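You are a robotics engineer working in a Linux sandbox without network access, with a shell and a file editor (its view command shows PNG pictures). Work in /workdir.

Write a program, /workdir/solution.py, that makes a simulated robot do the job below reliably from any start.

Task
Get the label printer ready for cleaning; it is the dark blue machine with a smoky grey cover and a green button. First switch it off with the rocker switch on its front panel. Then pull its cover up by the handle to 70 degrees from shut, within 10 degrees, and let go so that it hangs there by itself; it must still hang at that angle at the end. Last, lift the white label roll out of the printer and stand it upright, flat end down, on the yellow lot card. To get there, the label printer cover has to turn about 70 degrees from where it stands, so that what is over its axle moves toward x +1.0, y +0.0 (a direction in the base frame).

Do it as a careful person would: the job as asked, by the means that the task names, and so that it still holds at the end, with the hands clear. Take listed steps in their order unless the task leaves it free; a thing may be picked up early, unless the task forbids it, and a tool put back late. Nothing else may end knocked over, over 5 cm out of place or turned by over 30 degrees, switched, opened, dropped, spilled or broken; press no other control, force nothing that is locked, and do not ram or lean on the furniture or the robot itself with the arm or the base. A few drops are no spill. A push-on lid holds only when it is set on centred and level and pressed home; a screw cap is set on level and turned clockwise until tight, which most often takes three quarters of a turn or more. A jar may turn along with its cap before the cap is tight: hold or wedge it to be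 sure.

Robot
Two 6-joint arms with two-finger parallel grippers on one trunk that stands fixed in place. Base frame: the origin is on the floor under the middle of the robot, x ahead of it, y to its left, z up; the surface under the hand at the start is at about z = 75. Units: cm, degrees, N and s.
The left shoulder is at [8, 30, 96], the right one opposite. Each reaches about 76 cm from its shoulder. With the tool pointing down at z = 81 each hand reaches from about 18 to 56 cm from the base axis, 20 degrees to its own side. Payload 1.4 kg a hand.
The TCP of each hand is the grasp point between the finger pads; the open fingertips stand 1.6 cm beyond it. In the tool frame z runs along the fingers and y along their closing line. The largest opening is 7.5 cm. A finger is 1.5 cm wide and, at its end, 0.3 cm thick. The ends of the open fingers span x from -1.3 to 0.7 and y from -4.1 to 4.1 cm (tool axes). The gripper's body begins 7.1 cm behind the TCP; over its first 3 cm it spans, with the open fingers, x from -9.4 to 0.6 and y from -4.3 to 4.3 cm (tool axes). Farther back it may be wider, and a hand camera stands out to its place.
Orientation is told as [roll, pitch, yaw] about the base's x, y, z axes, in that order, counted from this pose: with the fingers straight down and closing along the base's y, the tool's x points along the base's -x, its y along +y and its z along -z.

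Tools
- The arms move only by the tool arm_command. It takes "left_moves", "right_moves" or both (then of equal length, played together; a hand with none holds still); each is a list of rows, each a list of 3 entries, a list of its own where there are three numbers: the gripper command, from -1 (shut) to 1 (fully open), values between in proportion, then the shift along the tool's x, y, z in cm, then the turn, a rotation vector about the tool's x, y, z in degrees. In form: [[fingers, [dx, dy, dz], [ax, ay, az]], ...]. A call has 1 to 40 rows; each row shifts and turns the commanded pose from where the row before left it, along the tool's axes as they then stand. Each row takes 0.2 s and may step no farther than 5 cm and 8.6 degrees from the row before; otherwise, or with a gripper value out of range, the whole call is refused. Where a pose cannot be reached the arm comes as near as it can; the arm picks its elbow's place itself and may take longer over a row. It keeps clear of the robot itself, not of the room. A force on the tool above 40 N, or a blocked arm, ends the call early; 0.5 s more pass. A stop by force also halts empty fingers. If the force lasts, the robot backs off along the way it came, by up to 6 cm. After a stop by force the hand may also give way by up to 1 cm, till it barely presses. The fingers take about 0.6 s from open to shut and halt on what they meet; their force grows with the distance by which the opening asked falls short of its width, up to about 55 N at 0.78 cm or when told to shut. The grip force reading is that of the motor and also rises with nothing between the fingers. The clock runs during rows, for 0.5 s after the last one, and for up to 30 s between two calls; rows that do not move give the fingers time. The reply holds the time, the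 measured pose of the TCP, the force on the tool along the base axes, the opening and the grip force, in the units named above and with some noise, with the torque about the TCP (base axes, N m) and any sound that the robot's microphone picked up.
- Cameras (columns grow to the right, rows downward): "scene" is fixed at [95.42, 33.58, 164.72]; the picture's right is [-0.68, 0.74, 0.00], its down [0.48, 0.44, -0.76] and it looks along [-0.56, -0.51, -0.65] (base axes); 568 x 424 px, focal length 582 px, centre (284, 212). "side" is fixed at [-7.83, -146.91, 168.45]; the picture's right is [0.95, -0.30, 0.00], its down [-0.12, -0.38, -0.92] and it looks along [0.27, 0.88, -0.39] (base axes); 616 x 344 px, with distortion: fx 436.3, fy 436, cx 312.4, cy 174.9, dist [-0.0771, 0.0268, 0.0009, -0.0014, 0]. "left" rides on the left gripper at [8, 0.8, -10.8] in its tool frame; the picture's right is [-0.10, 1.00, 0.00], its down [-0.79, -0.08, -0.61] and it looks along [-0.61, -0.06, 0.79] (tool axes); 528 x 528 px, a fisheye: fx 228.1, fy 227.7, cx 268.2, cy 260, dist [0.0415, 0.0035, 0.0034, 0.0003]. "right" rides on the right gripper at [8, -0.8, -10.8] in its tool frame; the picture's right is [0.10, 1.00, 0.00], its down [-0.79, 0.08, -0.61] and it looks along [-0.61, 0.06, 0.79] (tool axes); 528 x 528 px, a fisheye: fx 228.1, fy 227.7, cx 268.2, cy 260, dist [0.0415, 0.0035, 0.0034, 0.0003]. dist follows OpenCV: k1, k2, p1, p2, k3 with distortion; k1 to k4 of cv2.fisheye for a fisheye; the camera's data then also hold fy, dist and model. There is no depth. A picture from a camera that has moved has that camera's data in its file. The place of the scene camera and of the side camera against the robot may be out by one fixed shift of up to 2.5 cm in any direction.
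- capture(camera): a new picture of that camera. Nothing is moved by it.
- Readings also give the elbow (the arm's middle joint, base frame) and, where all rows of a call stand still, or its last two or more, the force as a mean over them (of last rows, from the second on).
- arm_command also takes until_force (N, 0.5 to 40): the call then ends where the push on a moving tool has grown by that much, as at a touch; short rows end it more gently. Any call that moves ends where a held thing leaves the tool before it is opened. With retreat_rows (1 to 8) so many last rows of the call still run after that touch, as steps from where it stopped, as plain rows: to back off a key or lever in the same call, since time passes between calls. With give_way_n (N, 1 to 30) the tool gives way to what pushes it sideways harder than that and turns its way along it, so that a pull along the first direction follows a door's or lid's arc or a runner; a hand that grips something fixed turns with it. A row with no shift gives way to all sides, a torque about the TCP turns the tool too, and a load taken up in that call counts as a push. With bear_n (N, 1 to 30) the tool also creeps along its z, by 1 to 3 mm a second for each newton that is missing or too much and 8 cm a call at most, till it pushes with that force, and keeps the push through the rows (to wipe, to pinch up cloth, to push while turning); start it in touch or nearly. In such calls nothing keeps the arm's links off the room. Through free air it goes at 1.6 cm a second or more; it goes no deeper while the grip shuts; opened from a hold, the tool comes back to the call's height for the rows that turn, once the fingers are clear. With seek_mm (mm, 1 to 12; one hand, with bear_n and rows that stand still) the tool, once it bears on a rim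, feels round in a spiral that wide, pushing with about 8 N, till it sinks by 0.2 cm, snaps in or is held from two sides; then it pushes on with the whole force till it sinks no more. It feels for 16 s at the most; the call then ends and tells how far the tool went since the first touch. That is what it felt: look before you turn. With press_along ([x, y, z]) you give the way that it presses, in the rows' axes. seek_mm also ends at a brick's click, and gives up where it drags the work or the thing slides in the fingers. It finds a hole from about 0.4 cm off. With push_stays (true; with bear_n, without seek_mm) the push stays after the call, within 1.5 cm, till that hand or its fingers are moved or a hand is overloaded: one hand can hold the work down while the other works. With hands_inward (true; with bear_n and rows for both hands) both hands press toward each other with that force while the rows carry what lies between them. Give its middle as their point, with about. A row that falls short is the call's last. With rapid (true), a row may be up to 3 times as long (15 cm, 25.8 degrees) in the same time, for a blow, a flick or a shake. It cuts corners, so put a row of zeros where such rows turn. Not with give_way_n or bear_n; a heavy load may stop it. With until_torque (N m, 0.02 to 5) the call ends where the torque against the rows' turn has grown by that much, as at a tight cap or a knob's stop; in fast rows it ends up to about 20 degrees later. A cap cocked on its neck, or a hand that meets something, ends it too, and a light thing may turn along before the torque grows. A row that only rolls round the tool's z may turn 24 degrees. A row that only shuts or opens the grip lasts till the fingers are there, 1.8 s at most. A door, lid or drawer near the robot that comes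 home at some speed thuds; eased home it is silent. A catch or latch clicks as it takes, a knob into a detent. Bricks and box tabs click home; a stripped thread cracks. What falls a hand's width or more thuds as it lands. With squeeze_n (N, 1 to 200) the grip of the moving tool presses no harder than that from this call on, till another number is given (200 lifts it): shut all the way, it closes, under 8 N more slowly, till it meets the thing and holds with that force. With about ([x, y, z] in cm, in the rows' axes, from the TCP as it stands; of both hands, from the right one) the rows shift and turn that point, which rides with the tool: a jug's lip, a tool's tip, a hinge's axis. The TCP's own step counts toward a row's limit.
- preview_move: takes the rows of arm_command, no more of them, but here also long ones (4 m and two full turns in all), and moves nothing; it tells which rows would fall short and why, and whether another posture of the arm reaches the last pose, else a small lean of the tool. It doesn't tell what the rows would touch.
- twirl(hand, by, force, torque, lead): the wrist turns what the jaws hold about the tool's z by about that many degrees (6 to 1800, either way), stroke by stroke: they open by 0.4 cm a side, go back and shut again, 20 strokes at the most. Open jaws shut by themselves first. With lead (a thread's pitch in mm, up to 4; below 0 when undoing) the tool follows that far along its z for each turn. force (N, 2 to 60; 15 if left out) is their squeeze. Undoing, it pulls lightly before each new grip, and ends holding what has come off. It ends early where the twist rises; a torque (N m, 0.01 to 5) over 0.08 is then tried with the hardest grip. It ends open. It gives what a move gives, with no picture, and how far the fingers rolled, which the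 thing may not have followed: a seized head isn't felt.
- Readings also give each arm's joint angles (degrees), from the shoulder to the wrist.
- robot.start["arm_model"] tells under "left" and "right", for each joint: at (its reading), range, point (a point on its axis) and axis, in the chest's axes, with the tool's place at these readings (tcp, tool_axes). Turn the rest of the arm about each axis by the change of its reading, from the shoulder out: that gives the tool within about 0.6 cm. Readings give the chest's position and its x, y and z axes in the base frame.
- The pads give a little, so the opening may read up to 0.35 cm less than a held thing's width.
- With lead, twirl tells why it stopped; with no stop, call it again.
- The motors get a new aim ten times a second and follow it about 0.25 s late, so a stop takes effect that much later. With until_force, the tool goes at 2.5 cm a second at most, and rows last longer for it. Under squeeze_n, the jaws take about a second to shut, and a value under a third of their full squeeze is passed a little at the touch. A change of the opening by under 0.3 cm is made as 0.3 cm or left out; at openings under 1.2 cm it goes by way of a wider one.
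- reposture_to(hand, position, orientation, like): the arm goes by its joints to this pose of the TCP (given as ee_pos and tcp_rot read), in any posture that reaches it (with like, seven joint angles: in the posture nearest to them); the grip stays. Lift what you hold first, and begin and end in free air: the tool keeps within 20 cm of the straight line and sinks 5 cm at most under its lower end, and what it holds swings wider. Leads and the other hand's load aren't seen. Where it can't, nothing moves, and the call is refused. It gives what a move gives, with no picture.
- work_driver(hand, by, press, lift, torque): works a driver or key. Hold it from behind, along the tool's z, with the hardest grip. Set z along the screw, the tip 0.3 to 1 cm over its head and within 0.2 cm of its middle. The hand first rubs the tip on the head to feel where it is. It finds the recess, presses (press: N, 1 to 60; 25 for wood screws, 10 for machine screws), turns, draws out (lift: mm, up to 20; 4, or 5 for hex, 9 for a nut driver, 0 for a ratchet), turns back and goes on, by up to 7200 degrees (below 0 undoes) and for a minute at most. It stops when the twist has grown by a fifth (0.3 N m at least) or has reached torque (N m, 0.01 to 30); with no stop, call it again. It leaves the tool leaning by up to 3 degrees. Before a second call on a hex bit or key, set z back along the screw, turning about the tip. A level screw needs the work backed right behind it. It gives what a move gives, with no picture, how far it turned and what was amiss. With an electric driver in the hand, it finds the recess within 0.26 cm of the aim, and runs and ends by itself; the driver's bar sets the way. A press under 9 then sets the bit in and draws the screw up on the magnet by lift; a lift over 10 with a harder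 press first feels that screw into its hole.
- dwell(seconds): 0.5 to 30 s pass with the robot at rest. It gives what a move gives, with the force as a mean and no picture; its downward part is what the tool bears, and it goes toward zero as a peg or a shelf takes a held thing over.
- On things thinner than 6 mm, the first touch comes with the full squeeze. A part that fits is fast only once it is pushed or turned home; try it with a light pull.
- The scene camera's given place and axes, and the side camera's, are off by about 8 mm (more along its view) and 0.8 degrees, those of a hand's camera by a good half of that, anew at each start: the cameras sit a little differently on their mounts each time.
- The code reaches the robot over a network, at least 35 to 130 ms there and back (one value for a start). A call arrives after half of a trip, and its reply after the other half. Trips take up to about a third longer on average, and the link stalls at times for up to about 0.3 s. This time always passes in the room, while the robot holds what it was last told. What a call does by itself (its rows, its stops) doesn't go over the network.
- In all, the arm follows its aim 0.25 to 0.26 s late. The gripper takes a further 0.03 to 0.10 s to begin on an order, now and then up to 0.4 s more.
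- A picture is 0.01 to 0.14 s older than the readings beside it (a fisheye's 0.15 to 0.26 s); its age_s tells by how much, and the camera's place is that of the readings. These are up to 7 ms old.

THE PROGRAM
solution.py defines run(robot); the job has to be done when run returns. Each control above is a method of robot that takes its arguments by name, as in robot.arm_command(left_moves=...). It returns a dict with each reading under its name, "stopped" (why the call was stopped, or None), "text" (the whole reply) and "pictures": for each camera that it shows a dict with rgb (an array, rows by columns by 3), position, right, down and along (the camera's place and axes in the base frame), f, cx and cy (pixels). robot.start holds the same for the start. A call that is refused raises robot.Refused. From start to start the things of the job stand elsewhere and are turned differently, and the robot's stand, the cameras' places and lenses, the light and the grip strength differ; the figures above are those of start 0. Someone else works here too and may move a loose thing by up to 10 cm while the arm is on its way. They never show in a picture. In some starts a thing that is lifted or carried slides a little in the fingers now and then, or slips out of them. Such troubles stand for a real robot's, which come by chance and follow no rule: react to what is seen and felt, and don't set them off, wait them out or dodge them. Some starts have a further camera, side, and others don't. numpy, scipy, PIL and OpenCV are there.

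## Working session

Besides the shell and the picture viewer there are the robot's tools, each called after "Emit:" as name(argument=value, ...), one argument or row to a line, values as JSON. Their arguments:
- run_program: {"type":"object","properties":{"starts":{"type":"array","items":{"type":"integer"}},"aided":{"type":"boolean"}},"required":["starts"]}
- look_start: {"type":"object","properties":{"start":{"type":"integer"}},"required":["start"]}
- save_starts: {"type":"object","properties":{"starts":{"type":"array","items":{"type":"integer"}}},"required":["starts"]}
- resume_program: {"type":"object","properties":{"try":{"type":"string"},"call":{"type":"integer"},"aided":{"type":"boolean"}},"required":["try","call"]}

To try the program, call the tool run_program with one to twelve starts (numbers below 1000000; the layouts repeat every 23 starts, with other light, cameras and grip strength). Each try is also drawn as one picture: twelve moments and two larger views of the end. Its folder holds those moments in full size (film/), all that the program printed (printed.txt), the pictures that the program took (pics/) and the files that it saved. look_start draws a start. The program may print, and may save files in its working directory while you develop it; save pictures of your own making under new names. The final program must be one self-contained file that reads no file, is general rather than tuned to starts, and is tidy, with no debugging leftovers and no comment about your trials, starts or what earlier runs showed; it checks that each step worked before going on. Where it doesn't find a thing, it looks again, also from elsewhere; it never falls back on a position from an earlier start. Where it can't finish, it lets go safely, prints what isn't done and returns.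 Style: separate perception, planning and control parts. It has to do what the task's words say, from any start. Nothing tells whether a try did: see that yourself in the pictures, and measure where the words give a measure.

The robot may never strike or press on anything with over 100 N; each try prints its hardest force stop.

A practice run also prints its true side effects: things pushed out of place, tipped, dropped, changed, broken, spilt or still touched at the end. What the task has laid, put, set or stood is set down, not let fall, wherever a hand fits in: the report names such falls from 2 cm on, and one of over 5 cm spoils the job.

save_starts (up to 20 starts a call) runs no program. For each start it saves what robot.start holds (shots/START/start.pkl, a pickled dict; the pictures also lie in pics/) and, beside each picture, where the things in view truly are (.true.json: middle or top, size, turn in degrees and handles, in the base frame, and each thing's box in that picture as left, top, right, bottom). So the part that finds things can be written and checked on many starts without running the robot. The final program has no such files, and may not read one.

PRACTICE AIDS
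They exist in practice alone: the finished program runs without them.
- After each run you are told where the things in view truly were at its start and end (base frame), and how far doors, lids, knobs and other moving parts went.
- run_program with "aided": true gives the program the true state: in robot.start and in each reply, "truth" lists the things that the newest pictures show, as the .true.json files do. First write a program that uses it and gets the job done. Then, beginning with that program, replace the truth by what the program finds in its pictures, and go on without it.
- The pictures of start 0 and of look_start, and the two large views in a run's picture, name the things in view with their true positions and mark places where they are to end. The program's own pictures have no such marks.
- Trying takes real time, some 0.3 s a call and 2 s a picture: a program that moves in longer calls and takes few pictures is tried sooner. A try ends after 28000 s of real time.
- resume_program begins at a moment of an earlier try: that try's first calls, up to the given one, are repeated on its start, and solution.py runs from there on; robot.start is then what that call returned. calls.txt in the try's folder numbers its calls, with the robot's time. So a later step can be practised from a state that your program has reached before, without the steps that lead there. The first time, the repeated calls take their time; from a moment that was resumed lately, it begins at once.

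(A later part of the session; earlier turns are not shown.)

```bash
cd /workdir && sed -n 1,420p solution.py
```

```text
"""Gets the label printer ready for cleaning: switch off, cover up, label roll onto the lot card.

The right arm does the work and sees with its hand camera. The motors' readings are off by some
degrees, so the hand's true pose is measured against the printer's edges before each fine move.
Units are cm, degrees and N.
"""

import cv2
import numpy as np
from scipy.optimize import least_squares
from scipy.spatial.transform import Rotation

# ==================================================================================================
# Geometry
# ==================================================================================================

X, Y, Z = np.eye(3)
NONE = np.zeros(3)
TOOL_DOWN = np.diag([-1.0, 1.0, -1.0])


def unit(vector):
    vector = np.asarray(vector, float)
    return vector / np.linalg.norm(vector, axis=-1, keepdims=True)


def turn(vector):
    """Rotation matrix of a rotation vector in degrees."""
    return cv2.Rodrigues(np.radians(np.asarray(vector, float)))[0]


def turn_vector(matrix):
    return Rotation.from_matrix(matrix).as_rotvec(degrees=True)


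def attitude(dip, heading=0.0, twist=0.0):
    """Tool axes with the fingers `dip` degrees below level, aimed `heading` degrees left of x."""
    return turn(Z * heading) @ turn(Y * (dip - 90.0)) @ TOOL_DOWN @ turn(Z * twist)


def bearing(vector):
    return np.degrees(np.arctan2(vector[1], vector[0]))


class Pose:
    """A place p and axes R (as columns)."""

    def __init__(self, p, R=np.eye(3)):
        self.p = np.array(p, float)
        self.R = np.array(R, float)

    @classmethod
    def from_axes(cls, p, axes):
        return cls(p, Rotation.from_matrix(np.array(axes, float).T).as_matrix())

    def __matmul__(self, other):
        return Pose(self.p + self.R @ other.p, self.R @ other.R)

    def inverse(self):
        return Pose(-self.R.T @ self.p, self.R.T)

    def outward(self, points):
        return np.asarray(points, float) @ self.R.T + self.p

    def inward(self, points):
        return (np.asarray(points, float) - self.p) @ self.R

    def shifted(self, shift):
        return Pose(self.p + shift, self.R)

    def backed(self, distance):
        """Drawn back along its own z."""
        return self.shifted(-distance * self.R[:, 2])

    def nudged(self, change):
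        """Shifted by change[:3] and turned on the spot by the rotation vector change[3:]."""
        return Pose(self.p + change[:3], turn(change[3:]) @ self.R)

    def toward(self, other, part):
        return self.nudged(part * np.concatenate([other.p - self.p, turn_vector(other.R @ self.R.T)]))


class Kinematics:
    """One arm's joints as the robot describes them, in the base frame."""

    STIFFNESS = np.array([80.0, 80.0, 80.0, 10.0, 10.0, 10.0])  # N m per radian

    def __init__(self, start, side):
        model = start["arm_model"][side]
        chest = Pose.from_axes(start["chest position"], start["chest axes"])
        self.used = [i for i, axis in enumerate(model["axis"]) if np.linalg.norm(axis) > 0.5]
        self.home = np.array(model["at"], float)[self.used]
        self.limits = np.array(model["range"], float)[self.used]
        self.points = chest.outward(np.array(model["point"])[self.used])
        self.axes = unit(np.array(model["axis"])[self.used]) @ chest.R.T
        self.tool = chest @ Pose.from_axes(model["tcp"], model["tool_axes"])

    def forward(self, joints):
        """The tool's pose and its Jacobian (cm and radians per radian)."""
        link, points, axes = Pose(NONE), [], []
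        for point, axis, change in zip(self.points, self.axes, joints - self.home):
            points.append(link.outward(point))
            axes.append(link.R @ axis)
            swing = turn(axis * change)
            link = link @ Pose(point - swing @ point, swing)
        tool = link @ self.tool
        return tool, np.vstack([np.cross(axes, tool.p - np.array(points)).T, np.array(axes).T])

    def solve(self, pose, joints):
        """Joint angles for a pose, searched from `joints`, and by how much (about cm) they miss it."""
        weights = np.array([1, 1, 1, 20, 20, 20])
        for _ in range(40):
            tool, jacobian = self.forward(joints)
            miss = weights * np.concatenate([pose.p - tool.p, np.radians(turn_vector(pose.R @ tool.R.T))])
            if np.linalg.norm(miss) < 0.005:
                break
            jacobian = jacobian * weights[:, None]
            step = np.degrees(np.linalg.solve(jacobian.T @ jacobian + 0.5 * np.eye(6), jacobian.T @ miss))
            joints = np.clip(joints + step / max(1.0, np.abs(step).max() / 20), *self.limits.T)
        return joints, np.linalg.norm(miss)

    def bent(self, pose, joints, change):
        """Where `pose`, reached at `joints`, gets to when the joints turn on by `change`."""
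        return pose @ self.forward(joints)[0].inverse() @ self.forward(joints + change)[0]

    def bend_for(self, joints, force):
        """How far the soft joints must be told to go beyond `joints` for the tool to push with `force`."""
        return np.degrees(self.forward(joints)[1][:3].T @ force / 100 / self.STIFFNESS)


# ==================================================================================================
# Shapes of the things
# ==================================================================================================

# The printer's frame lies in the middle of its sloping front panel: x into the machine, y left, z up.
SLOPE, FACING = np.array([0.643, 0.0, 0.766]), np.array([-0.766, 0.0, 0.643])

# Parts of the panel, as a range leftward and a range up the slope.
PLATE = (-10.5, 10.5), (-4.35, 4.23)
SWITCH_LABEL = (7.05, 10.73), (-3.45, 3.26)
SWITCH = (7.9, 9.7), (-1.2, 1.2)
BUTTON_LABEL = (-9.95, -5.63), (-1.69, -0.38)
BUTTON = (-8.8, -6.8), (0.2, 2.2)
DISPLAY = (-3.86, 5.59), (-0.93, 1.81)
DISPLAY_OUT, BUTTON_OUT = 0.42, 1.0

# The body: its lower front edge, the foot of the print head, and the bay that holds the roll.
FOOT, HEAD = np.array([-2.94, 0.0, -6.05]), np.array([6.84, 0.0, 3.48])
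RIM_FRONT, RIM_HEIGHT = 9.15, 10.0
BAY_FRONT, BAY_BACK, BAY_SIDE, BAY_FLOOR = 10.31, 27.8, 9.87, 3.4
TABLE = -6.35
TABLE_IN_BASE = 75.0

# The cover: the middle of its U-shaped handle's bar is given from the hinge, with the cover shut.
HINGE, HANDLE = np.array([29.4, 0.0, 10.3]), np.array([-21.8, 0.0, 3.2])
BAR_RADIUS, HANDLE_SPAN, HANDLE_BEND, HANDLE_RISE = 0.44, 3.5, 1.0, 45.0
COVER_GOAL = 70.0

# The roll's frame lies in the middle of its top face.
ROLL_RADIUS, CORE_RADIUS, ROLL_HEIGHT = 3.63, 2.06, 5.5
CARD_SIZE = np.array([7.6, 12.7])

BLUE, GREY, BLACK = np.array([(58, 85, 115), (65, 67, 70), (12, 16, 12)], float)
WHITE, STEEL, GREEN = np.array([(205, 205, 205), (140, 140, 140), (55, 160, 90)], float)
WOOD, BROWN = np.array([(180, 160, 105), (90, 70, 45)], float)

# The gripper, in the tool frame. A finger's y counts outward from its pad; pairs of corners form its edges.
FULL_OPENING = 7.5
FINGERTIP = np.array([0.62, 0.16, 1.6])
FINGER = np.array([(0.7, 0.0, 1.6), (0.6, 0.0, -6.5), (0.7, 0.3, 1.6), (0.0, 2.6, -5.7),
                   (-0.8, 0.0, 1.6), (-7.0, 0.0, -6.5), (-0.8, 0.3, 1.6), (-7.0, 2.6, -6.5)])
FINGER_WIDTH = 1.5


def on_panel(left, up, out=0.0):
    return np.multiply.outer(left, Y) + np.multiply.outer(up, SLOPE) + np.multiply.outer(out, FACING)


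def cover_frame(angle):
    return Pose(HINGE, turn(Y * angle))


def on_both_fingers(points, opening):
    return np.array([(points + Y * opening / 2) * (1, side, 1) for side in (1, -1)])


def box_corners(xs, ys, zs):
    return np.array([(x, y, z) for x in xs for y in ys for z in zs], float)


def roll_hull(margin=0.0):
    rim = np.array([turn(Z * angle)[:, 0] for angle in range(0, 360, 15)]) * (ROLL_RADIUS + margin)
    return np.vstack([rim + margin * Z, rim - (ROLL_HEIGHT + margin) * Z])


# ==================================================================================================
# Perception
# ==================================================================================================

class Picture:
    """A hand camera's fisheye picture, with the camera's pose as the motors report it."""

    def __init__(self, data):
        self.rgb = np.asarray(data["rgb"], np.float32)
        self.reported = Pose.from_axes(data["position"], [data["right"], data["down"], data["along"]])
        self.focal = np.array([data["f"], data.get("fy", data["f"])], float)
        self.centre = np.array([data["cx"], data["cy"]], float)
        self.dist = np.array(data["dist"], float)

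    def _stretch(self, angle):
        square, k = angle * angle, self.dist
        return 1 + square * (k[0] + square * (k[1] + square * (k[2] + square * k[3])))

    def project(self, camera, points):
        local = camera.inward(points)
        radius = np.hypot(local[..., 0], local[..., 1]) + 1e-9
        angle = np.arctan2(radius, local[..., 2])
        return local[..., :2] * (angle * self._stretch(angle) / radius)[..., None] * self.focal + self.centre

    def ray(self, camera, pixel):
        flat = (np.asarray(pixel, float) - self.centre) / self.focal
        angle = radius = np.linalg.norm(flat) + 1e-9
        for _ in range(6):
            angle = radius / self._stretch(angle)
        return camera.R @ np.append(flat * np.sin(angle) / radius, np.cos(angle))


def sample(layer, pixels):
    """Values of a picture's layer at a 2-D array of pixel places."""
    pixels = np.asarray(pixels, np.float32)
    return cv2.remap(layer, pixels[..., 0], pixels[..., 1], cv2.INTER_LINEAR)


def colour_layers(rgb):
    """Brightness, greenness and blueness on a log scale, so that light and colour cast only add constants."""
    red, green, blue = np.moveaxis(np.log(np.asarray(rgb, np.float32) + 12), -1, 0)
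    return np.stack([(red + green + blue) / 3, 2 * green - red - blue, 1.5 * (blue - red)], -1)


class View:
    """A picture, the camera's pose for it, and a layer that is 1 where nothing hides the room."""

    def __init__(self, picture, camera, clear):
        self.picture, self.camera, self.clear = picture, camera, clear

    @classmethod
    def past_gripper(cls, picture, mount, opening):
        """The view in the tool's frame, without the gripper and the corners outside the lens's circle."""
        clear = np.zeros(picture.rgb.shape[:2], np.float32)
        cv2.circle(clear, (clear.shape[1] // 2, clear.shape[0] // 2), int(0.482 * min(clear.shape)), 1, -1)
        body = np.vstack([box_corners((-9.4, -0.4), (-4.6, 4.6), (-6.3, -10)), box_corners((-1,), (-4, 4), (-22,))])
        return cls(picture, mount, clear).without(body, *on_both_fingers(FINGER, opening))

    def without(self, *hulls):
        """The view less what lies behind these convex bodies."""
        clear = self.clear.copy()
        for hull in hulls:
            outline = cv2.convexHull(self.pixels(hull).round().astype(np.int32))
            cv2.fillConvexPoly(clear, outline, 0)
            cv2.polylines(clear, [outline], True, 0, 9)
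        return View(self.picture, self.camera, clear)

    def seen_from(self, camera):
        return View(self.picture, camera, self.clear)

    def pixels(self, points):
        return self.picture.project(self.camera, points)

    def colours(self, grid):
        return sample(self.picture.rgb, self.pixels(grid))

    def shows(self, grid):
        return sample(self.clear, self.pixels(grid)) > 0.99


def level_grid(xs, ys, height, step):
    return np.stack(np.meshgrid(np.arange(*xs, step), np.arange(*ys, step), [height], indexing="ij"), -1)[:, :, 0]


def best_match(image, pattern, weight):
    """The highest correlation of a pattern in an image, and its (column, row)."""
    scores = cv2.matchTemplate(image, pattern.astype(np.float32), cv2.TM_CCOEFF_NORMED, mask=weight.astype(np.float32))
    return cv2.minMaxLoc(np.nan_to_num(scores, nan=0.0, posinf=0.0, neginf=0.0))[1::2]


# ---- Fitting a model's edges to a picture

class Edges:
    """Points on colour edges, each with the way the edge runs, the way across it and the colour step across."""

    def __init__(self):
        self.rows = []

    def point(self, place, along, across, before, after):
        self.rows.append((place, along, across, after - before))

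    def line(self, start, end, across, before, after, spacing=0.5):
        start, end = np.asarray(start, float), np.asarray(end, float)
        count = max(2, round(np.linalg.norm(end - start) / spacing))
        for part in (np.arange(count) + 0.5) / count:
            self.point(start + part * (end - start), unit(end - start), across, before, after)

    def patch(self, patch, inside, outside, sides="lrtb", out=0.0):
        """The left, right, top and bottom sides of a part of the panel."""
        ((right, left), (low, high)), trim = patch, 0.25
        for side, start, end, across in (("l", (left, low + trim), (left, high - trim), Y),
                                         ("r", (right, low + trim), (right, high - trim), -Y),
                                         ("t", (right + trim, high), (left - trim, high), SLOPE),
                                         ("b", (right + trim, low), (left - trim, low), -SLOPE)):
            if side in sides:
                self.line(on_panel(*start, out), on_panel(*end, out), across, inside, outside)

    def trace(self, view, reach):
        """Look `reach` pixels across each edge for its step: (points, pixels, normals, visible, found)."""
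        points, along, across, steps = (np.array(column) for column in zip(*self.rows))
        pixels = view.pixels(points)
        tangents = unit(view.pixels(points + 0.05 * along) - pixels)
        normals = tangents[:, ::-1] * (1, -1)
        normals *= np.sign(np.sum((view.pixels(points + 0.05 * across) - pixels) * normals, -1))[:, None]
        offsets = np.arange(-reach - 1, reach + 1.01, 0.5)
        lines = pixels[:, None] + offsets[:, None] * normals[:, None]
        colours = sum(sample(view.picture.rgb, lines + side * tangents[:, None]) for side in (-1, 0, 1)) / 3
        change = colours[:, 4:] - colours[:, :-4]
        strength = np.einsum("nkc,nc->nk", change, unit(steps))
        alike = (strength > 0.6 * np.linalg.norm(change, axis=-1))[:, 1:-1]
        peaks = (strength[:, 1:-1] >= strength[:, 2:]) & (strength[:, 1:-1] > strength[:, :-2]) & alike
        merit = peaks * np.minimum(strength[:, 1:-1] / np.linalg.norm(steps, axis=-1)[:, None], 0.7)
        rows, index = np.arange(len(points)), np.argmax(merit * np.exp(-0.7 * (offsets[3:-3] / reach) ** 2), axis=1)
        before, peak, after = (strength[rows, index + k] for k in range(3))
        offset = offsets[3:-3][index] + 0.25 * (after - before) / np.maximum(2 * peak - before - after, 1e-6)
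        visible = view.shows(points[None])[0]
        found = visible & (merit[rows, index] > 0.1)
        return points, pixels + np.where(found, offset, 0.0)[:, None] * normals, normals, visible, found


def fit_camera(view, prior, points, pixels, normals, blur, sway=5.0, pivot=None):
    """The view with its camera moved so that the points fall on the lines through the pixels.

    The camera is kept near the prior: within about `sway` degrees, turned about the pivot or else on the spot."""
    pivot = prior.p if pivot is None else pivot

    def misfit(change):
        camera = view.camera.nudged(change)
        gaps = np.sum((view.picture.project(camera, points) - pixels) * normals, -1)
        shift, swing = camera.inward(pivot) - prior.inward(pivot), turn_vector(camera.R @ prior.R.T)
        return np.concatenate([gaps / blur, shift / 1.5, swing / sway])

    return view.seen_from(view.camera.nudged(least_squares(misfit, np.zeros(6), loss="cauchy", max_nfev=20).x))


def fit_edges(view, prior, edges, reaches, least_share, least_count, **options):
    """The camera's exact pose against a model, or None if too few of the model's edge points are there."""
    for reach in reaches:
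        points, pixels, normals, visible, found = edges.trace(view, reach)
        view = fit_camera(view, prior, points[found], pixels[found], normals[found], reach / 5, **options)
    good = np.sum(found & (np.abs(np.sum((view.pixels(points) - pixels) * normals, -1)) < 1.0))
    return view.camera if good >= max(least_count, least_share * visible.sum()) else None


def fit_level_thing(view, guess, edges_for, least_share, least_count):
    """The pose of a thing that stands level near a guess, or None."""
    prior = guess.inverse() @ view.camera
    camera = fit_edges(view.seen_from(prior), prior, edges_for(prior.p), (8, 5, 3, 2.5), least_share, least_count,
                       sway=0.3, pivot=NONE)
    return None if camera is None else view.camera @ camera.inverse()


# ---- The gripper

def find_fingertip(picture, pixel):
    """Pixel place of a dark fingertip against a light ground, near `pixel`, or None."""
    (left, top), zoom = pixel.astype(int) - 26, 4
    window = cv2.GaussianBlur(picture.rgb[..., :2].mean(-1), (0, 0), 0.6)[top:top + 66, left:left + 52]
    window = cv2.resize(window, None, fx=zoom, fy=zoom, interpolation=cv2.INTER_CUBIC)
    dark, light = np.percentile(window, (6, 75))
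    mask = cv2.morphologyEx((window < (dark + light) / 2).astype(np.uint8), cv2.MORPH_OPEN, np.ones((9, 9), np.uint8))
    labels = cv2.connectedComponents(mask)[1]
    if light < 1.5 * dark or not labels[-1].any():
        return None
    rows, columns = np.nonzero(labels == np.bincount(labels[-1][labels[-1] > 0]).argmax())
    near_end, farther = (np.sum(rows == rows.min() + zoom * depth) / zoom for depth in (2, 12))
    if rows.min() == 0 or near_end > 9 or not 6 < farther < 20:
        return None
    end = np.array([columns[rows < rows.min() + 2 * zoom].mean(), rows.min()])
    return (end + 0.5) / zoom - 0.5 + (left, top)


def measure_mount(picture, mount, opening):
    """The camera's true pose on the hand, from where it sees the fingertips, or None."""
    points = on_both_fingers(FINGERTIP, opening)
    tips = [find_fingertip(picture, pixel) for pixel in picture.project(mount, points)]
    if any(tip is None for tip in tips):
        return None

    def misfit(change):
        gaps = (picture.project(mount.nudged(change), points) - tips).ravel()
        return np.concatenate([gaps / 0.3, change[:3] / 0.35, change[3:] / 0.4])

    return mount.nudged(least_squares(misfit, np.zeros(6)).x)


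# ---- The printer

def printer_edges(eye, shut):
    """The printer's edges that show from the place `eye`, with the cover shut or raised."""
    edges = Edges()
    edges.patch(SWITCH_LABEL, WHITE, GREY)
    edges.patch(BUTTON_LABEL, WHITE, GREY, "lrb")
    edges.patch(DISPLAY, BLACK, GREY, out=DISPLAY_OUT)
    edges.patch(PLATE, GREY, BLUE, "t")
    if eye[0] < FOOT[0] - 1:
        edges.patch(PLATE, GREY, BLUE, "b")
        edges.line(FOOT - 10 * Y, FOOT + 10 * Y, -X - Z, BLUE, WOOD, 1.0)
    if eye[0] < 1:
        for side in (Y, -Y):
            edges.line(HEAD + 4.5 * side, HEAD + 10 * side, X + Z, BLUE, 0.5 * GREY)
    if shut:
        bar = HINGE + HANDLE
        for side in np.outer((1, -1), unit(np.cross(bar - eye, Y))):
            edges.line(bar + BAR_RADIUS * side - 2.5 * Y, bar + BAR_RADIUS * side + 2.5 * Y, side, 0.5 * GREY, STEEL)
```

```bash
cd /workdir && sed -n 420,860p solution.py
```

```text
            edges.line(bar + BAR_RADIUS * side - 2.5 * Y, bar + BAR_RADIUS * side + 2.5 * Y, side, 0.5 * GREY, STEEL)
    elif eye[2] - RIM_HEIGHT > 0.17 * (BAY_BACK - eye[0]):
        for x, across, before, after in ((RIM_FRONT, X, 0.7 * GREY, BLUE), (BAY_FRONT, X, BLUE, 0.5 * BLUE),
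                                         (BAY_BACK, -X, BLUE, 0.7 * BLUE)):
            edges.line((x, -9.5, RIM_HEIGHT), (x, 9.5, RIM_HEIGHT), across, before, after, 0.7)
        for y in (BAY_SIDE, -BAY_SIDE):
            edges.line((11, y, RIM_HEIGHT), (27.2, y, RIM_HEIGHT), -np.sign(y) * Y, BLUE, 0.6 * BLUE, 0.7)
    return edges


def match_panel(view):
    """The view with its camera roughly corrected by the panel's pattern of colours, and how alike that is."""
    step, play = 1 / 3, 15
    wide_left, wide_up = np.meshgrid(step * np.arange(-33 - play, 34 + play), step * np.arange(-16 - play, 19 + play))
    left, up = wide_left[play:-play, play:-play], wide_up[play:-play, play:-play]

    def within(patch, trim=0.0):
        (right_end, left_end), (low, high) = patch
        return (left > right_end + trim) & (left < left_end - trim) & (up > low + trim) & (up < high - trim)

    pattern = np.tile(BLUE, left.shape + (1,))
    for patch, colour in ((PLATE, GREY), (SWITCH_LABEL, WHITE), (SWITCH, GREY), (BUTTON_LABEL, 0.8 * WHITE),
                          (DISPLAY, 2 * BLACK), (BUTTON, GREEN)):
        pattern[within(patch)] = colour
    pattern = cv2.GaussianBlur(colour_layers(pattern), (0, 0), 0.8)
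    layers = colour_layers(cv2.GaussianBlur(view.picture.rgb, (0, 0), 0.8))
    likeness, matched = -1.0, None
    for scale in (0.86, 0.93, 1.0, 1.07, 1.15):
        for tilt in np.radians(np.arange(-9, 10, 3)):
            cos, sin = scale * np.cos(tilt), scale * np.sin(tilt)
            pixels = view.pixels(on_panel(cos * wide_left - sin * wide_up, sin * wide_left + cos * wide_up))
            score, (column, row) = best_match(sample(layers, pixels), pattern, ~within(DISPLAY, 0.3))
            if score > likeness:
                likeness, matched = score, pixels[row:row + left.shape[0]:8, column:column + left.shape[1]:11]
    points, pixels = on_panel(left[::8, ::11], up[::8, ::11]).reshape(-1, 3), matched.reshape(-1, 2)
    normals = np.repeat(np.eye(2), len(points), axis=0)
    return fit_camera(view, view.camera, np.tile(points, (2, 1)), np.tile(pixels, (2, 1)), normals, 8.0), likeness


def locate_camera(view, shut):
    """The camera's true pose in the printer's frame, found near where the view has it, or None."""
    def fit(start):
        return fit_edges(start, view.camera, printer_edges(start.camera.p, shut), (14, 9, 6, 4, 2.5), 0.82, 110)

    camera = fit(view)
    if camera is None:
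        rough, likeness = match_panel(view)
        camera = fit(rough) if likeness > 0.4 else None
    return camera


def find_printer(view):
    """The printer's pose in the base frame, tried behind each green spot of the view, or None."""
    greenness = colour_layers(cv2.GaussianBlur(view.picture.rgb, (0, 0), 1.0))[..., 1] * view.clear
    spots = cv2.GaussianBlur(greenness, (0, 0), 3) - cv2.GaussianBlur(greenness, (0, 0), 10)
    rows, columns = np.nonzero((spots == cv2.dilate(spots, np.ones((25, 25), np.uint8))) & (spots > 0.15))
    order = np.argsort(-spots[rows, columns])[:6]
    button = on_panel(*np.mean(BUTTON, axis=1), BUTTON_OUT)
    for yaw in (0, 25, -25):
        for pixel in zip(columns[order], rows[order]):
            ray = view.picture.ray(view.camera, pixel)
            if ray[2] > -0.2:
                continue
            spot = view.camera.p + ray * (TABLE_IN_BASE - TABLE + button[2] - view.camera.p[2]) / ray[2]
            guess = Pose(spot - turn(Z * yaw) @ button, turn(Z * yaw))
            camera = locate_camera(view.seen_from(guess.inverse() @ view.camera), shut=True)
            if camera is not None:
                return view.camera @ camera.inverse()
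    return None


def display_is_lit(view):
    (right, left), (low, high) = DISPLAY
    grid = on_panel(*np.meshgrid(np.arange(right + 0.4, left - 0.4, 0.1), np.arange(low + 0.4, high - 0.4, 0.1)),
                    DISPLAY_OUT)
    colours = view.colours(grid)
    return np.mean(colours[..., 1] - colours[..., 0] > 20) > 0.2


def measure_cover(view):
    """The raised cover's angle, from the size and place of its dark handle, or None."""
    step, play = 0.1, 15
    inner = np.s_[play:-play, play:-play]
    left, out = np.meshgrid(step * np.arange(-50 - play, 51 + play), step * np.arange(-18 - play, 13 + play))
    past_bend = np.maximum(np.stack([np.abs(left) - HANDLE_SPAN, out]) + HANDLE_BEND, 0)
    off_bar = np.abs(np.linalg.norm(past_bend, axis=0) - HANDLE_BEND)[inner]
    pattern, weight = np.clip((off_bar - 0.3) / 0.3, 0, 1), (off_bar < 0.9) | (out[inner] > -1)
    shut_grid = HANDLE + np.multiply.outer(left, Y) + np.multiply.outer(out, turn(Y * HANDLE_RISE) @ -X)
    brightness = colour_layers(view.picture.rgb)[..., 0]
    best_score, best_angle = 0.72, None
    for angle in np.arange(10.0, 101.0):
        grid = cover_frame(angle).outward(shut_grid)
        score = best_match(sample(brightness, view.pixels(grid)), pattern, weight)[0]
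        if score > best_score:
            best_score, best_angle = score, angle if view.shows(grid[inner]).mean() > 0.8 else None
    return best_angle


# ---- The roll and the card

def roll_edges(eye):
    edges, ground = Edges(), np.array([125.0, 125.0, 95.0])
    for angle in range(0, 360, 9):
        out, along = turn(Z * angle).T[:2]
        edges.point(CORE_RADIUS * out, along, out, BROWN, WHITE)
        faces_eye = (eye - ROLL_RADIUS * out) @ out > 0
        edges.point(ROLL_RADIUS * out, along, out, WHITE, 0.6 * WHITE + 0.4 * ground if faces_eye else ground)
    spread = np.degrees(np.arccos(min(1.0, ROLL_RADIUS / np.hypot(*eye[:2]))))
    if spread > 50:
        for side in (1, -1):
            out = turn(Z * (bearing(eye) + side * spread))[:, 0]
            edges.line(ROLL_RADIUS * out - 0.3 * Z, ROLL_RADIUS * out - 3.5 * Z, out, WHITE, ground, 0.4)
    return edges


def find_roll(view, xs, ys, floor):
    """Middle of the top face of a roll that stands on `floor` within these bounds, or None."""
    step, wider = 0.2, np.array([-5.0, 5.0])
    grid = level_grid(xs + wider, ys + wider, floor + ROLL_HEIGHT, step)
    whiteness, visible = np.log(view.colours(grid).min(-1) + 12), view.shows(grid).astype(np.float32)
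    across, along = np.meshgrid(*2 * [step * np.arange(-23, 24)])
    radius, sector = np.hypot(across, along), np.floor(np.arctan2(along, across) / np.pi * 3) % 6

    def mean(part):
        kernel = (part / part.sum()).astype(np.float32)
        share = cv2.filter2D(visible, -1, kernel, borderType=cv2.BORDER_CONSTANT)
        return np.ma.masked_array(cv2.filter2D(whiteness * visible, -1, kernel) / np.maximum(share, 0.01), share < 0.4)

    ring = np.ma.stack([mean((radius > 2.4) & (radius < 3.2) & (sector == k)) for k in range(6)])
    contrast = (ring.min(0) - mean(radius < 1.6)).filled(0.0) * (ring.count(0) >= 4)
    for _ in range(3):
        best = np.unravel_index(contrast.argmax(), contrast.shape)
        if contrast[best] < 0.25:
            break
        roll = fit_level_thing(view, Pose(grid[best]), roll_edges, 0.55, 36)
        if roll is not None and abs(roll.p[2] - grid[best][2]) < 1.5:
            return roll.p
        contrast[np.linalg.norm(grid - grid[best], axis=-1) < 3] = 0
    return None


def find_card(view, xs, ys):
    """The pose of the yellow card on the table within these bounds, or None."""
    step, wider = 0.25, np.array([-7.0, 7.0])
    grid = level_grid(xs + wider, ys + wider, TABLE, step)
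    colours, visible = np.log(view.colours(grid) + 12), view.shows(grid)
    if visible.mean() < 0.05:
        return None
    yellowness = colours[..., :2].min(-1) - colours[..., 2]
    votes = (np.sign(yellowness - np.percentile(yellowness[visible], 70) - 0.2) * visible).astype(np.float32)
    offsets = level_grid((-7.5, 7.51), (-7.5, 7.51), 0.0, step)
    best_share, guess = 0.12, None
    for yaw in range(-90, 90, 5):
        inside = np.all(np.abs(offsets @ turn(Z * yaw))[..., :2] < CARD_SIZE / 2, axis=-1)
        shares = cv2.filter2D(votes, -1, (inside / inside.sum()).astype(np.float32), borderType=cv2.BORDER_CONSTANT)
        if shares.max() > best_share:
            best_share, guess = shares.max(), Pose(grid[shares > shares.max() - 0.005][0], turn(Z * yaw))
    if guess is None:
        return None
    near = visible & np.all(np.abs(guess.inward(grid))[..., :2] < CARD_SIZE / 2 + 2, axis=-1)
    return fit_card(guess, view.camera.p, grid[near], yellowness[near])


def fit_card(guess, eye, places, yellowness):
    """The card's pose that best explains the yellowness seen toward these places on the table, or None."""
    def pose_for(change):
        return guess.nudged(np.insert(change, 3, (0, 0)))

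    def cover_for(change):
        spots = pose_for(change).inward(eye + (places - eye) * (1 + change[2] / (TABLE - eye[2])))
        return np.clip(0.5 + np.min(CARD_SIZE / 2 - np.abs(spots[:, :2]), axis=-1) / 0.8, 0, 1)

    inside = cover_for(np.zeros(4)) > 0.5
    low, high = np.median(yellowness[~inside]), np.median(yellowness[inside])
    seen = np.clip((yellowness - low) / (high - low), 0, 1)
    change = least_squares(lambda c: np.append(cover_for(c) - seen, c[2]), np.zeros(4), max_nfev=20).x
    agreement = np.mean(np.abs(cover_for(change) - seen) < 0.5)
    return pose_for(change) if agreement > 0.92 and abs(change[2]) < 2.5 else None


# ---- The arm's true pose

class Calibration:
    """Links the motors' readings to the hand's true pose in the printer's frame.

    The unknowns are six joint offsets and the printer's place and turn. Until the printer
    has been seen they are all zero, so that poses are those of the base frame."""

    def __init__(self, kinematics):
        self.kinematics = kinematics
        self.values = np.zeros(10)
        self.sightings = []

    @staticmethod
    def _printer(values):
        return Pose(values[6:9], turn(Z * values[9]))

    @property
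    def printer(self):
        return self._printer(self.values)

    def place_printer(self, pose):
        self.values[6:] = *pose.p, bearing(pose.R[:, 0])

    def true_pose(self, reading, joints, values=None):
        values = self.values if values is None else values
        return self._printer(values).inverse() @ self.kinematics.bent(reading, joints, values[:6])

    def command_for(self, pose, joints, force=NONE):
        """The pose to command, and the joints there, for the hand to stand at `pose` and push with `force`."""
        pose, offsets = self.printer @ pose, self.values[:6]
        joints = self.kinematics.solve(pose, joints + offsets)[0]
        bend = self.kinematics.bend_for(joints, self.printer.R @ force)
        told = np.clip(joints - offsets + bend, *self.kinematics.limits.T)
        return self.kinematics.bent(pose, joints, told - joints), told

    def heading_to(self, place):
        """The bearing of a place from the shoulder, which is where the arm reaches farthest."""
        return bearing(place - self.printer.inward(self.kinematics.points[0]))

    def reaches(self, pose, spare):
        """Whether the arm reaches `pose` with `spare` cm left over."""
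        farther = self.printer @ pose.shifted(spare * turn(Z * self.heading_to(pose.p))[:, 0])
        joints = self.kinematics.solve(farther, self.kinematics.home)[0]
        reading = self.kinematics.bent(farther, joints, -self.values[:6])
        return self.kinematics.solve(reading, joints - self.values[:6])[1] < 0.05

    def learn(self, reading, joints, seen):
        """Take in a true pose that the camera has measured; the newest one counts most."""
        self.sightings = self.sightings[-19:] + [(reading, joints, seen)]
        spreads = [0.4] * (len(self.sightings) - 1) + [0.04]

        def misfit(values):
            rows = [values[:6] / 3.0, [values[9] / 20.0]]
            for (*readings, measured), spread in zip(self.sightings, spreads):
                pose = self.true_pose(*readings, values)
                rows += [(pose.p - measured.p) / spread, turn_vector(pose.R @ measured.R.T) / (3 * spread)]
            return np.concatenate(rows)

        self.values = least_squares(misfit, self.values, max_nfev=15).x


# ==================================================================================================
# Planning
# ==================================================================================================

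# Places to look from. The first two lists are in the base frame, the others in the printer's.
FINGER_VIEWS = [Pose((27, -42, 90), attitude(105)), Pose((30, -36, 92), attitude(112)),
                Pose((30, -24, 94), attitude(115, 20))]
SEARCH_VIEWS = [Pose((40, -12, 106), attitude(65)), Pose((36, -18, 104), attitude(60)),
                Pose((38, -35, 106), attitude(65, -10)), Pose((38, 5, 106), attitude(65, 25))]
FRONT_VIEW = Pose((-6, 0, 26), attitude(38))
BAY_VIEWS = [Pose((4, 0, 22), attitude(53)), Pose((-2, 0, 24), attitude(56)), Pose((6, 3, 22), attitude(52, 10, 50))]
TABLE_VIEWS = [Pose((-12, 0, 18), attitude(88, 10)), Pose((-13, 10, 18), attitude(90, 35)),
               Pose((-11, -12, 20), attitude(92, 10))]

# Where the roll's middle and the card's may be: ranges in x and y.
BAY_AREA = (BAY_FRONT + ROLL_RADIUS, BAY_BACK - ROLL_RADIUS), (ROLL_RADIUS - BAY_SIDE, BAY_SIDE - ROLL_RADIUS)
TABLE_AREA = (-32, -5), (-18, 24)

PINCH_OPENING, PINCH_OFFSET, PINCH_CHORD = 4.2, 2.5, 3.2
PINCH_DRIFT = np.array([0.6, -0.1, 0.0])  # the slanting pad shifts the roll this way as it grips
SPARE_REACH = 0.8
EASY_X = 15.3  # here the roll is best within reach and still free of the bay's front wall

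# Lower and upper corners of the boxes that the hand has to stay out of.
PRINTER_BOXES = np.array([((6.8, -11, TABLE), (BAY_FRONT, 11, RIM_HEIGHT + 0.2)),
                          ((BAY_FRONT, BAY_SIDE, TABLE), (29.5, 11, RIM_HEIGHT)),
                          ((BAY_FRONT, -11, TABLE), (29.5, -BAY_SIDE, RIM_HEIGHT)),
                          ((BAY_BACK, -11, TABLE), (29.5, 11, RIM_HEIGHT)),
                          ((3.2, -3, 6.0), (7, 3, 7.4)),
                          ((-3, -11, TABLE), (29.5, 11, BAY_FLOOR))])
COVER_BOX = np.array([((-20.5, -11.3, 0), (0, 11.3, 4))])


def switch_pose(up, out):
    """The shut fingers' tip in line with the switch, `up` the panel from its pivot and `out` from the panel."""
    axes = attitude(50)
    return Pose(on_panel(np.mean(SWITCH[0]), up, out) - axes @ (FINGERTIP * (1, 0, 1)), axes)


def handle_pose(angle):
    """The hand round the handle's bar with the cover at `angle`."""
    axes = attitude(20 - 17 * angle / COVER_GOAL, 0, 90)
    return Pose(cover_frame(angle).outward(HANDLE), axes).backed(0.1)


def handle_angle(hand):
    """The cover's angle while the hand holds its bar."""
    return bearing((hand.p - HINGE)[[0, 2]] * (-1, 1)) - bearing(HANDLE[[0, 2]] * (-1, 1))


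def opening_way(angle):
    return cover_frame(angle).R @ unit(np.cross(Y, HANDLE))


def pinch_pose(roll, dip, heading):
    """One finger in the roll's core and one outside its right wall, which keeps the hand clear of the robot later.

    The slanting finger goes in until it takes up a chord of PINCH_CHORD across the core."""
    axes, end = attitude(dip, heading), FINGER_WIDTH * np.sin(np.radians(dip))
    depth = (PINCH_CHORD - end) * np.tan(np.radians(dip))
    corner = roll + turn(Z * heading) @ (PINCH_CHORD / 2 - end, -PINCH_OFFSET, -depth)
    return Pose(corner - axes @ FINGER[0], axes)


def hook_pose(roll, dip, heading, twist):
    """The shut fingers' tip dipped into the roll's core."""
    axes = attitude(dip, heading, twist)
    return Pose(roll + turn(Z * heading) @ (0.8, 0, -0.8) - axes @ (0.3, 0, 1.6), axes)


def steepest_dip(calibration, pose_at, highest, lowest=15.0):
    """The steepest dip up to `highest` at which the arm reaches pose_at(dip)."""
    if calibration.reaches(pose_at(highest), SPARE_REACH):
        return highest
    while highest - lowest > 1:
        dip = (lowest + highest) / 2
        lowest, highest = (dip, highest) if calibration.reaches(pose_at(dip), SPARE_REACH) else (lowest, dip)
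    return lowest


def within_reach(calibration, pose):
    """The pose, with the fingers raised as far toward level as it takes for the arm to reach it."""
    def leaned(lean):
        return pose.nudged(np.append(NONE, lean * unit(np.cross(Z, pose.R[:, 2]))))

    return leaned(steepest_dip(calibration, leaned, 0, -20))


def clearance(hand, opening, mount, cover):
    """The least distance of fingers, gripper, wrist and camera from the printer and its cover."""
    fingers = on_both_fingers(np.linspace(FINGER[0::2], FINGER[1::2], 8), opening).reshape(-1, 3)
    body = box_corners(np.linspace(-9.4, 0.6, 8), (-4.3, 0, 4.3), (-7.1, -8.6, -10.1))
    wrist = box_corners((-7.9, -0.9), (0,), (-12, -16, -20))
    camera = mount.outward(box_corners((-1.6, 0, 1.6), (-1.25, 1.25), (-1.6, 0.7)))
    points = hand.outward(np.vstack([fingers, body, wrist, camera]))

    def distance(places, boxes):
        beyond = np.maximum(boxes[:, 0] - places[:, None], places[:, None] - boxes[:, 1])
        return np.min(np.linalg.norm(np.maximum(beyond, 0), axis=-1) + np.minimum(beyond.max(-1), 0))

    return min(distance(points, PRINTER_BOXES), distance(cover_frame(cover).inward(points), COVER_BOX))


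def plan_pinch(calibration, mount, cover, roll):
    """(dip, heading) of the best pinch for a roll in the bay, or None if there is too little room."""
    least_room, least_dip = (0.7, 37) if roll[0] < EASY_X and abs(roll[1]) < 2 else (1.3, 41)
    best_merit, best = 0.0, None
    for heading in calibration.heading_to(roll) + np.arange(0, -25, -8):
        dip = steepest_dip(calibration, lambda d: pinch_pose(roll, d, heading), 54)
        room = clearance(pinch_pose(roll, dip, heading), PINCH_OPENING, mount, cover)
        merit = min(room, 2.2) + 0.08 * dip
        if room > least_room and dip > least_dip and merit > best_merit:
            best_merit, best = merit, (dip, heading)
    return best


def plan_drag(calibration, mount, cover, roll):
    """Poses of the hand that hook into the roll's core and draw it to where it can be pinched."""
    heading = calibration.heading_to(roll)
    goal = np.array([EASY_X - 0.5, -0.15 * roll[1], roll[2]])

    def way(twist):
        places = np.linspace(roll, goal, 6)
        dips = [steepest_dip(calibration, lambda d: hook_pose(place, d, heading, twist), 55) for place in places]
        return [hook_pose(place, dip, heading, twist) for place, dip in zip(places, dips)]

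    return max(way(90), way(-90), key=lambda poses: min(clearance(pose, 0, mount, cover) for pose in poses))


def plan_lift(calibration, roll, held):
    """Poses of the hand that raise the roll out of the bay; `held` is its pose in the hand."""
    top = np.array([max(EASY_X, roll[0] - 2.5), 0.75 * roll[1], RIM_HEIGHT + ROLL_HEIGHT + 3.5])
    high = within_reach(calibration, Pose(top) @ held.inverse())
    return [(Pose(roll) @ held.inverse()).toward(high, 0.4), high]


def standing_pose(place, held, heading):
    """The hand's pose, aimed along `heading`, for the roll that it holds to stand upright on `place`."""
    hand = held.inverse()
    return Pose(place + ROLL_HEIGHT * Z, turn(Z * (heading - bearing(hand.R[:, 2])))) @ hand


def is_on_card(roll, card):
    return np.all(np.abs(card.inward(roll)[:2]) < (1.3, 2.7))


# ==================================================================================================
# Control
# ==================================================================================================

class Trouble(Exception):
    """A step cannot be finished."""


class Arm:
    """The right arm and its camera. Poses are true ones, in the printer's frame once that is known."""

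    def __init__(self, robot):
        self.robot, self.reply = robot, robot.start
        self.kinematics = Kinematics(robot.start, "right")
        self.calibration = Calibration(self.kinematics)
        self.mount = self.reading.inverse() @ Picture(robot.start["pictures"]["right"]).reported
        self.told, self.told_opening = self.reading, FULL_OPENING
        self.lead = NONE  # how far the command has to lie beyond a goal, for the joints' friction

    @property
    def reading(self):
        axes = Rotation.from_euler("xyz", self.reply["right_tcp_rot"], degrees=True).as_matrix() @ TOOL_DOWN
        return Pose(self.reply["right_ee_pos"], axes)

    @property
    def joints(self):
        return np.array(self.reply["right_joint angles"], float)[self.kinematics.used]

    @property
    def pose(self):
        return self.calibration.true_pose(self.reading, self.joints)

    @property
    def opening(self):
        return self.reply["right_gripper_width"]

    @property
    def clicked(self):
        return "click" in self.reply["text"]

    def _commands(self, way, force=NONE):
        commands, joints = [], self.joints
        for pose in way:
            command, joints = self.calibration.command_for(pose, joints, force)
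            commands.append(command)
        return commands

    def _rows(self, commands, pace, turn_pace):
        rows, pose, fingers = [], self.told, 2 * self.told_opening / FULL_OPENING - 1
        for command in commands:
            shift, swing = command.p - pose.p, turn_vector(pose.R.T @ command.R)
            count = int(max(np.linalg.norm(shift) / pace, np.linalg.norm(swing) / turn_pace)) + 1
            for _ in range(count):
```

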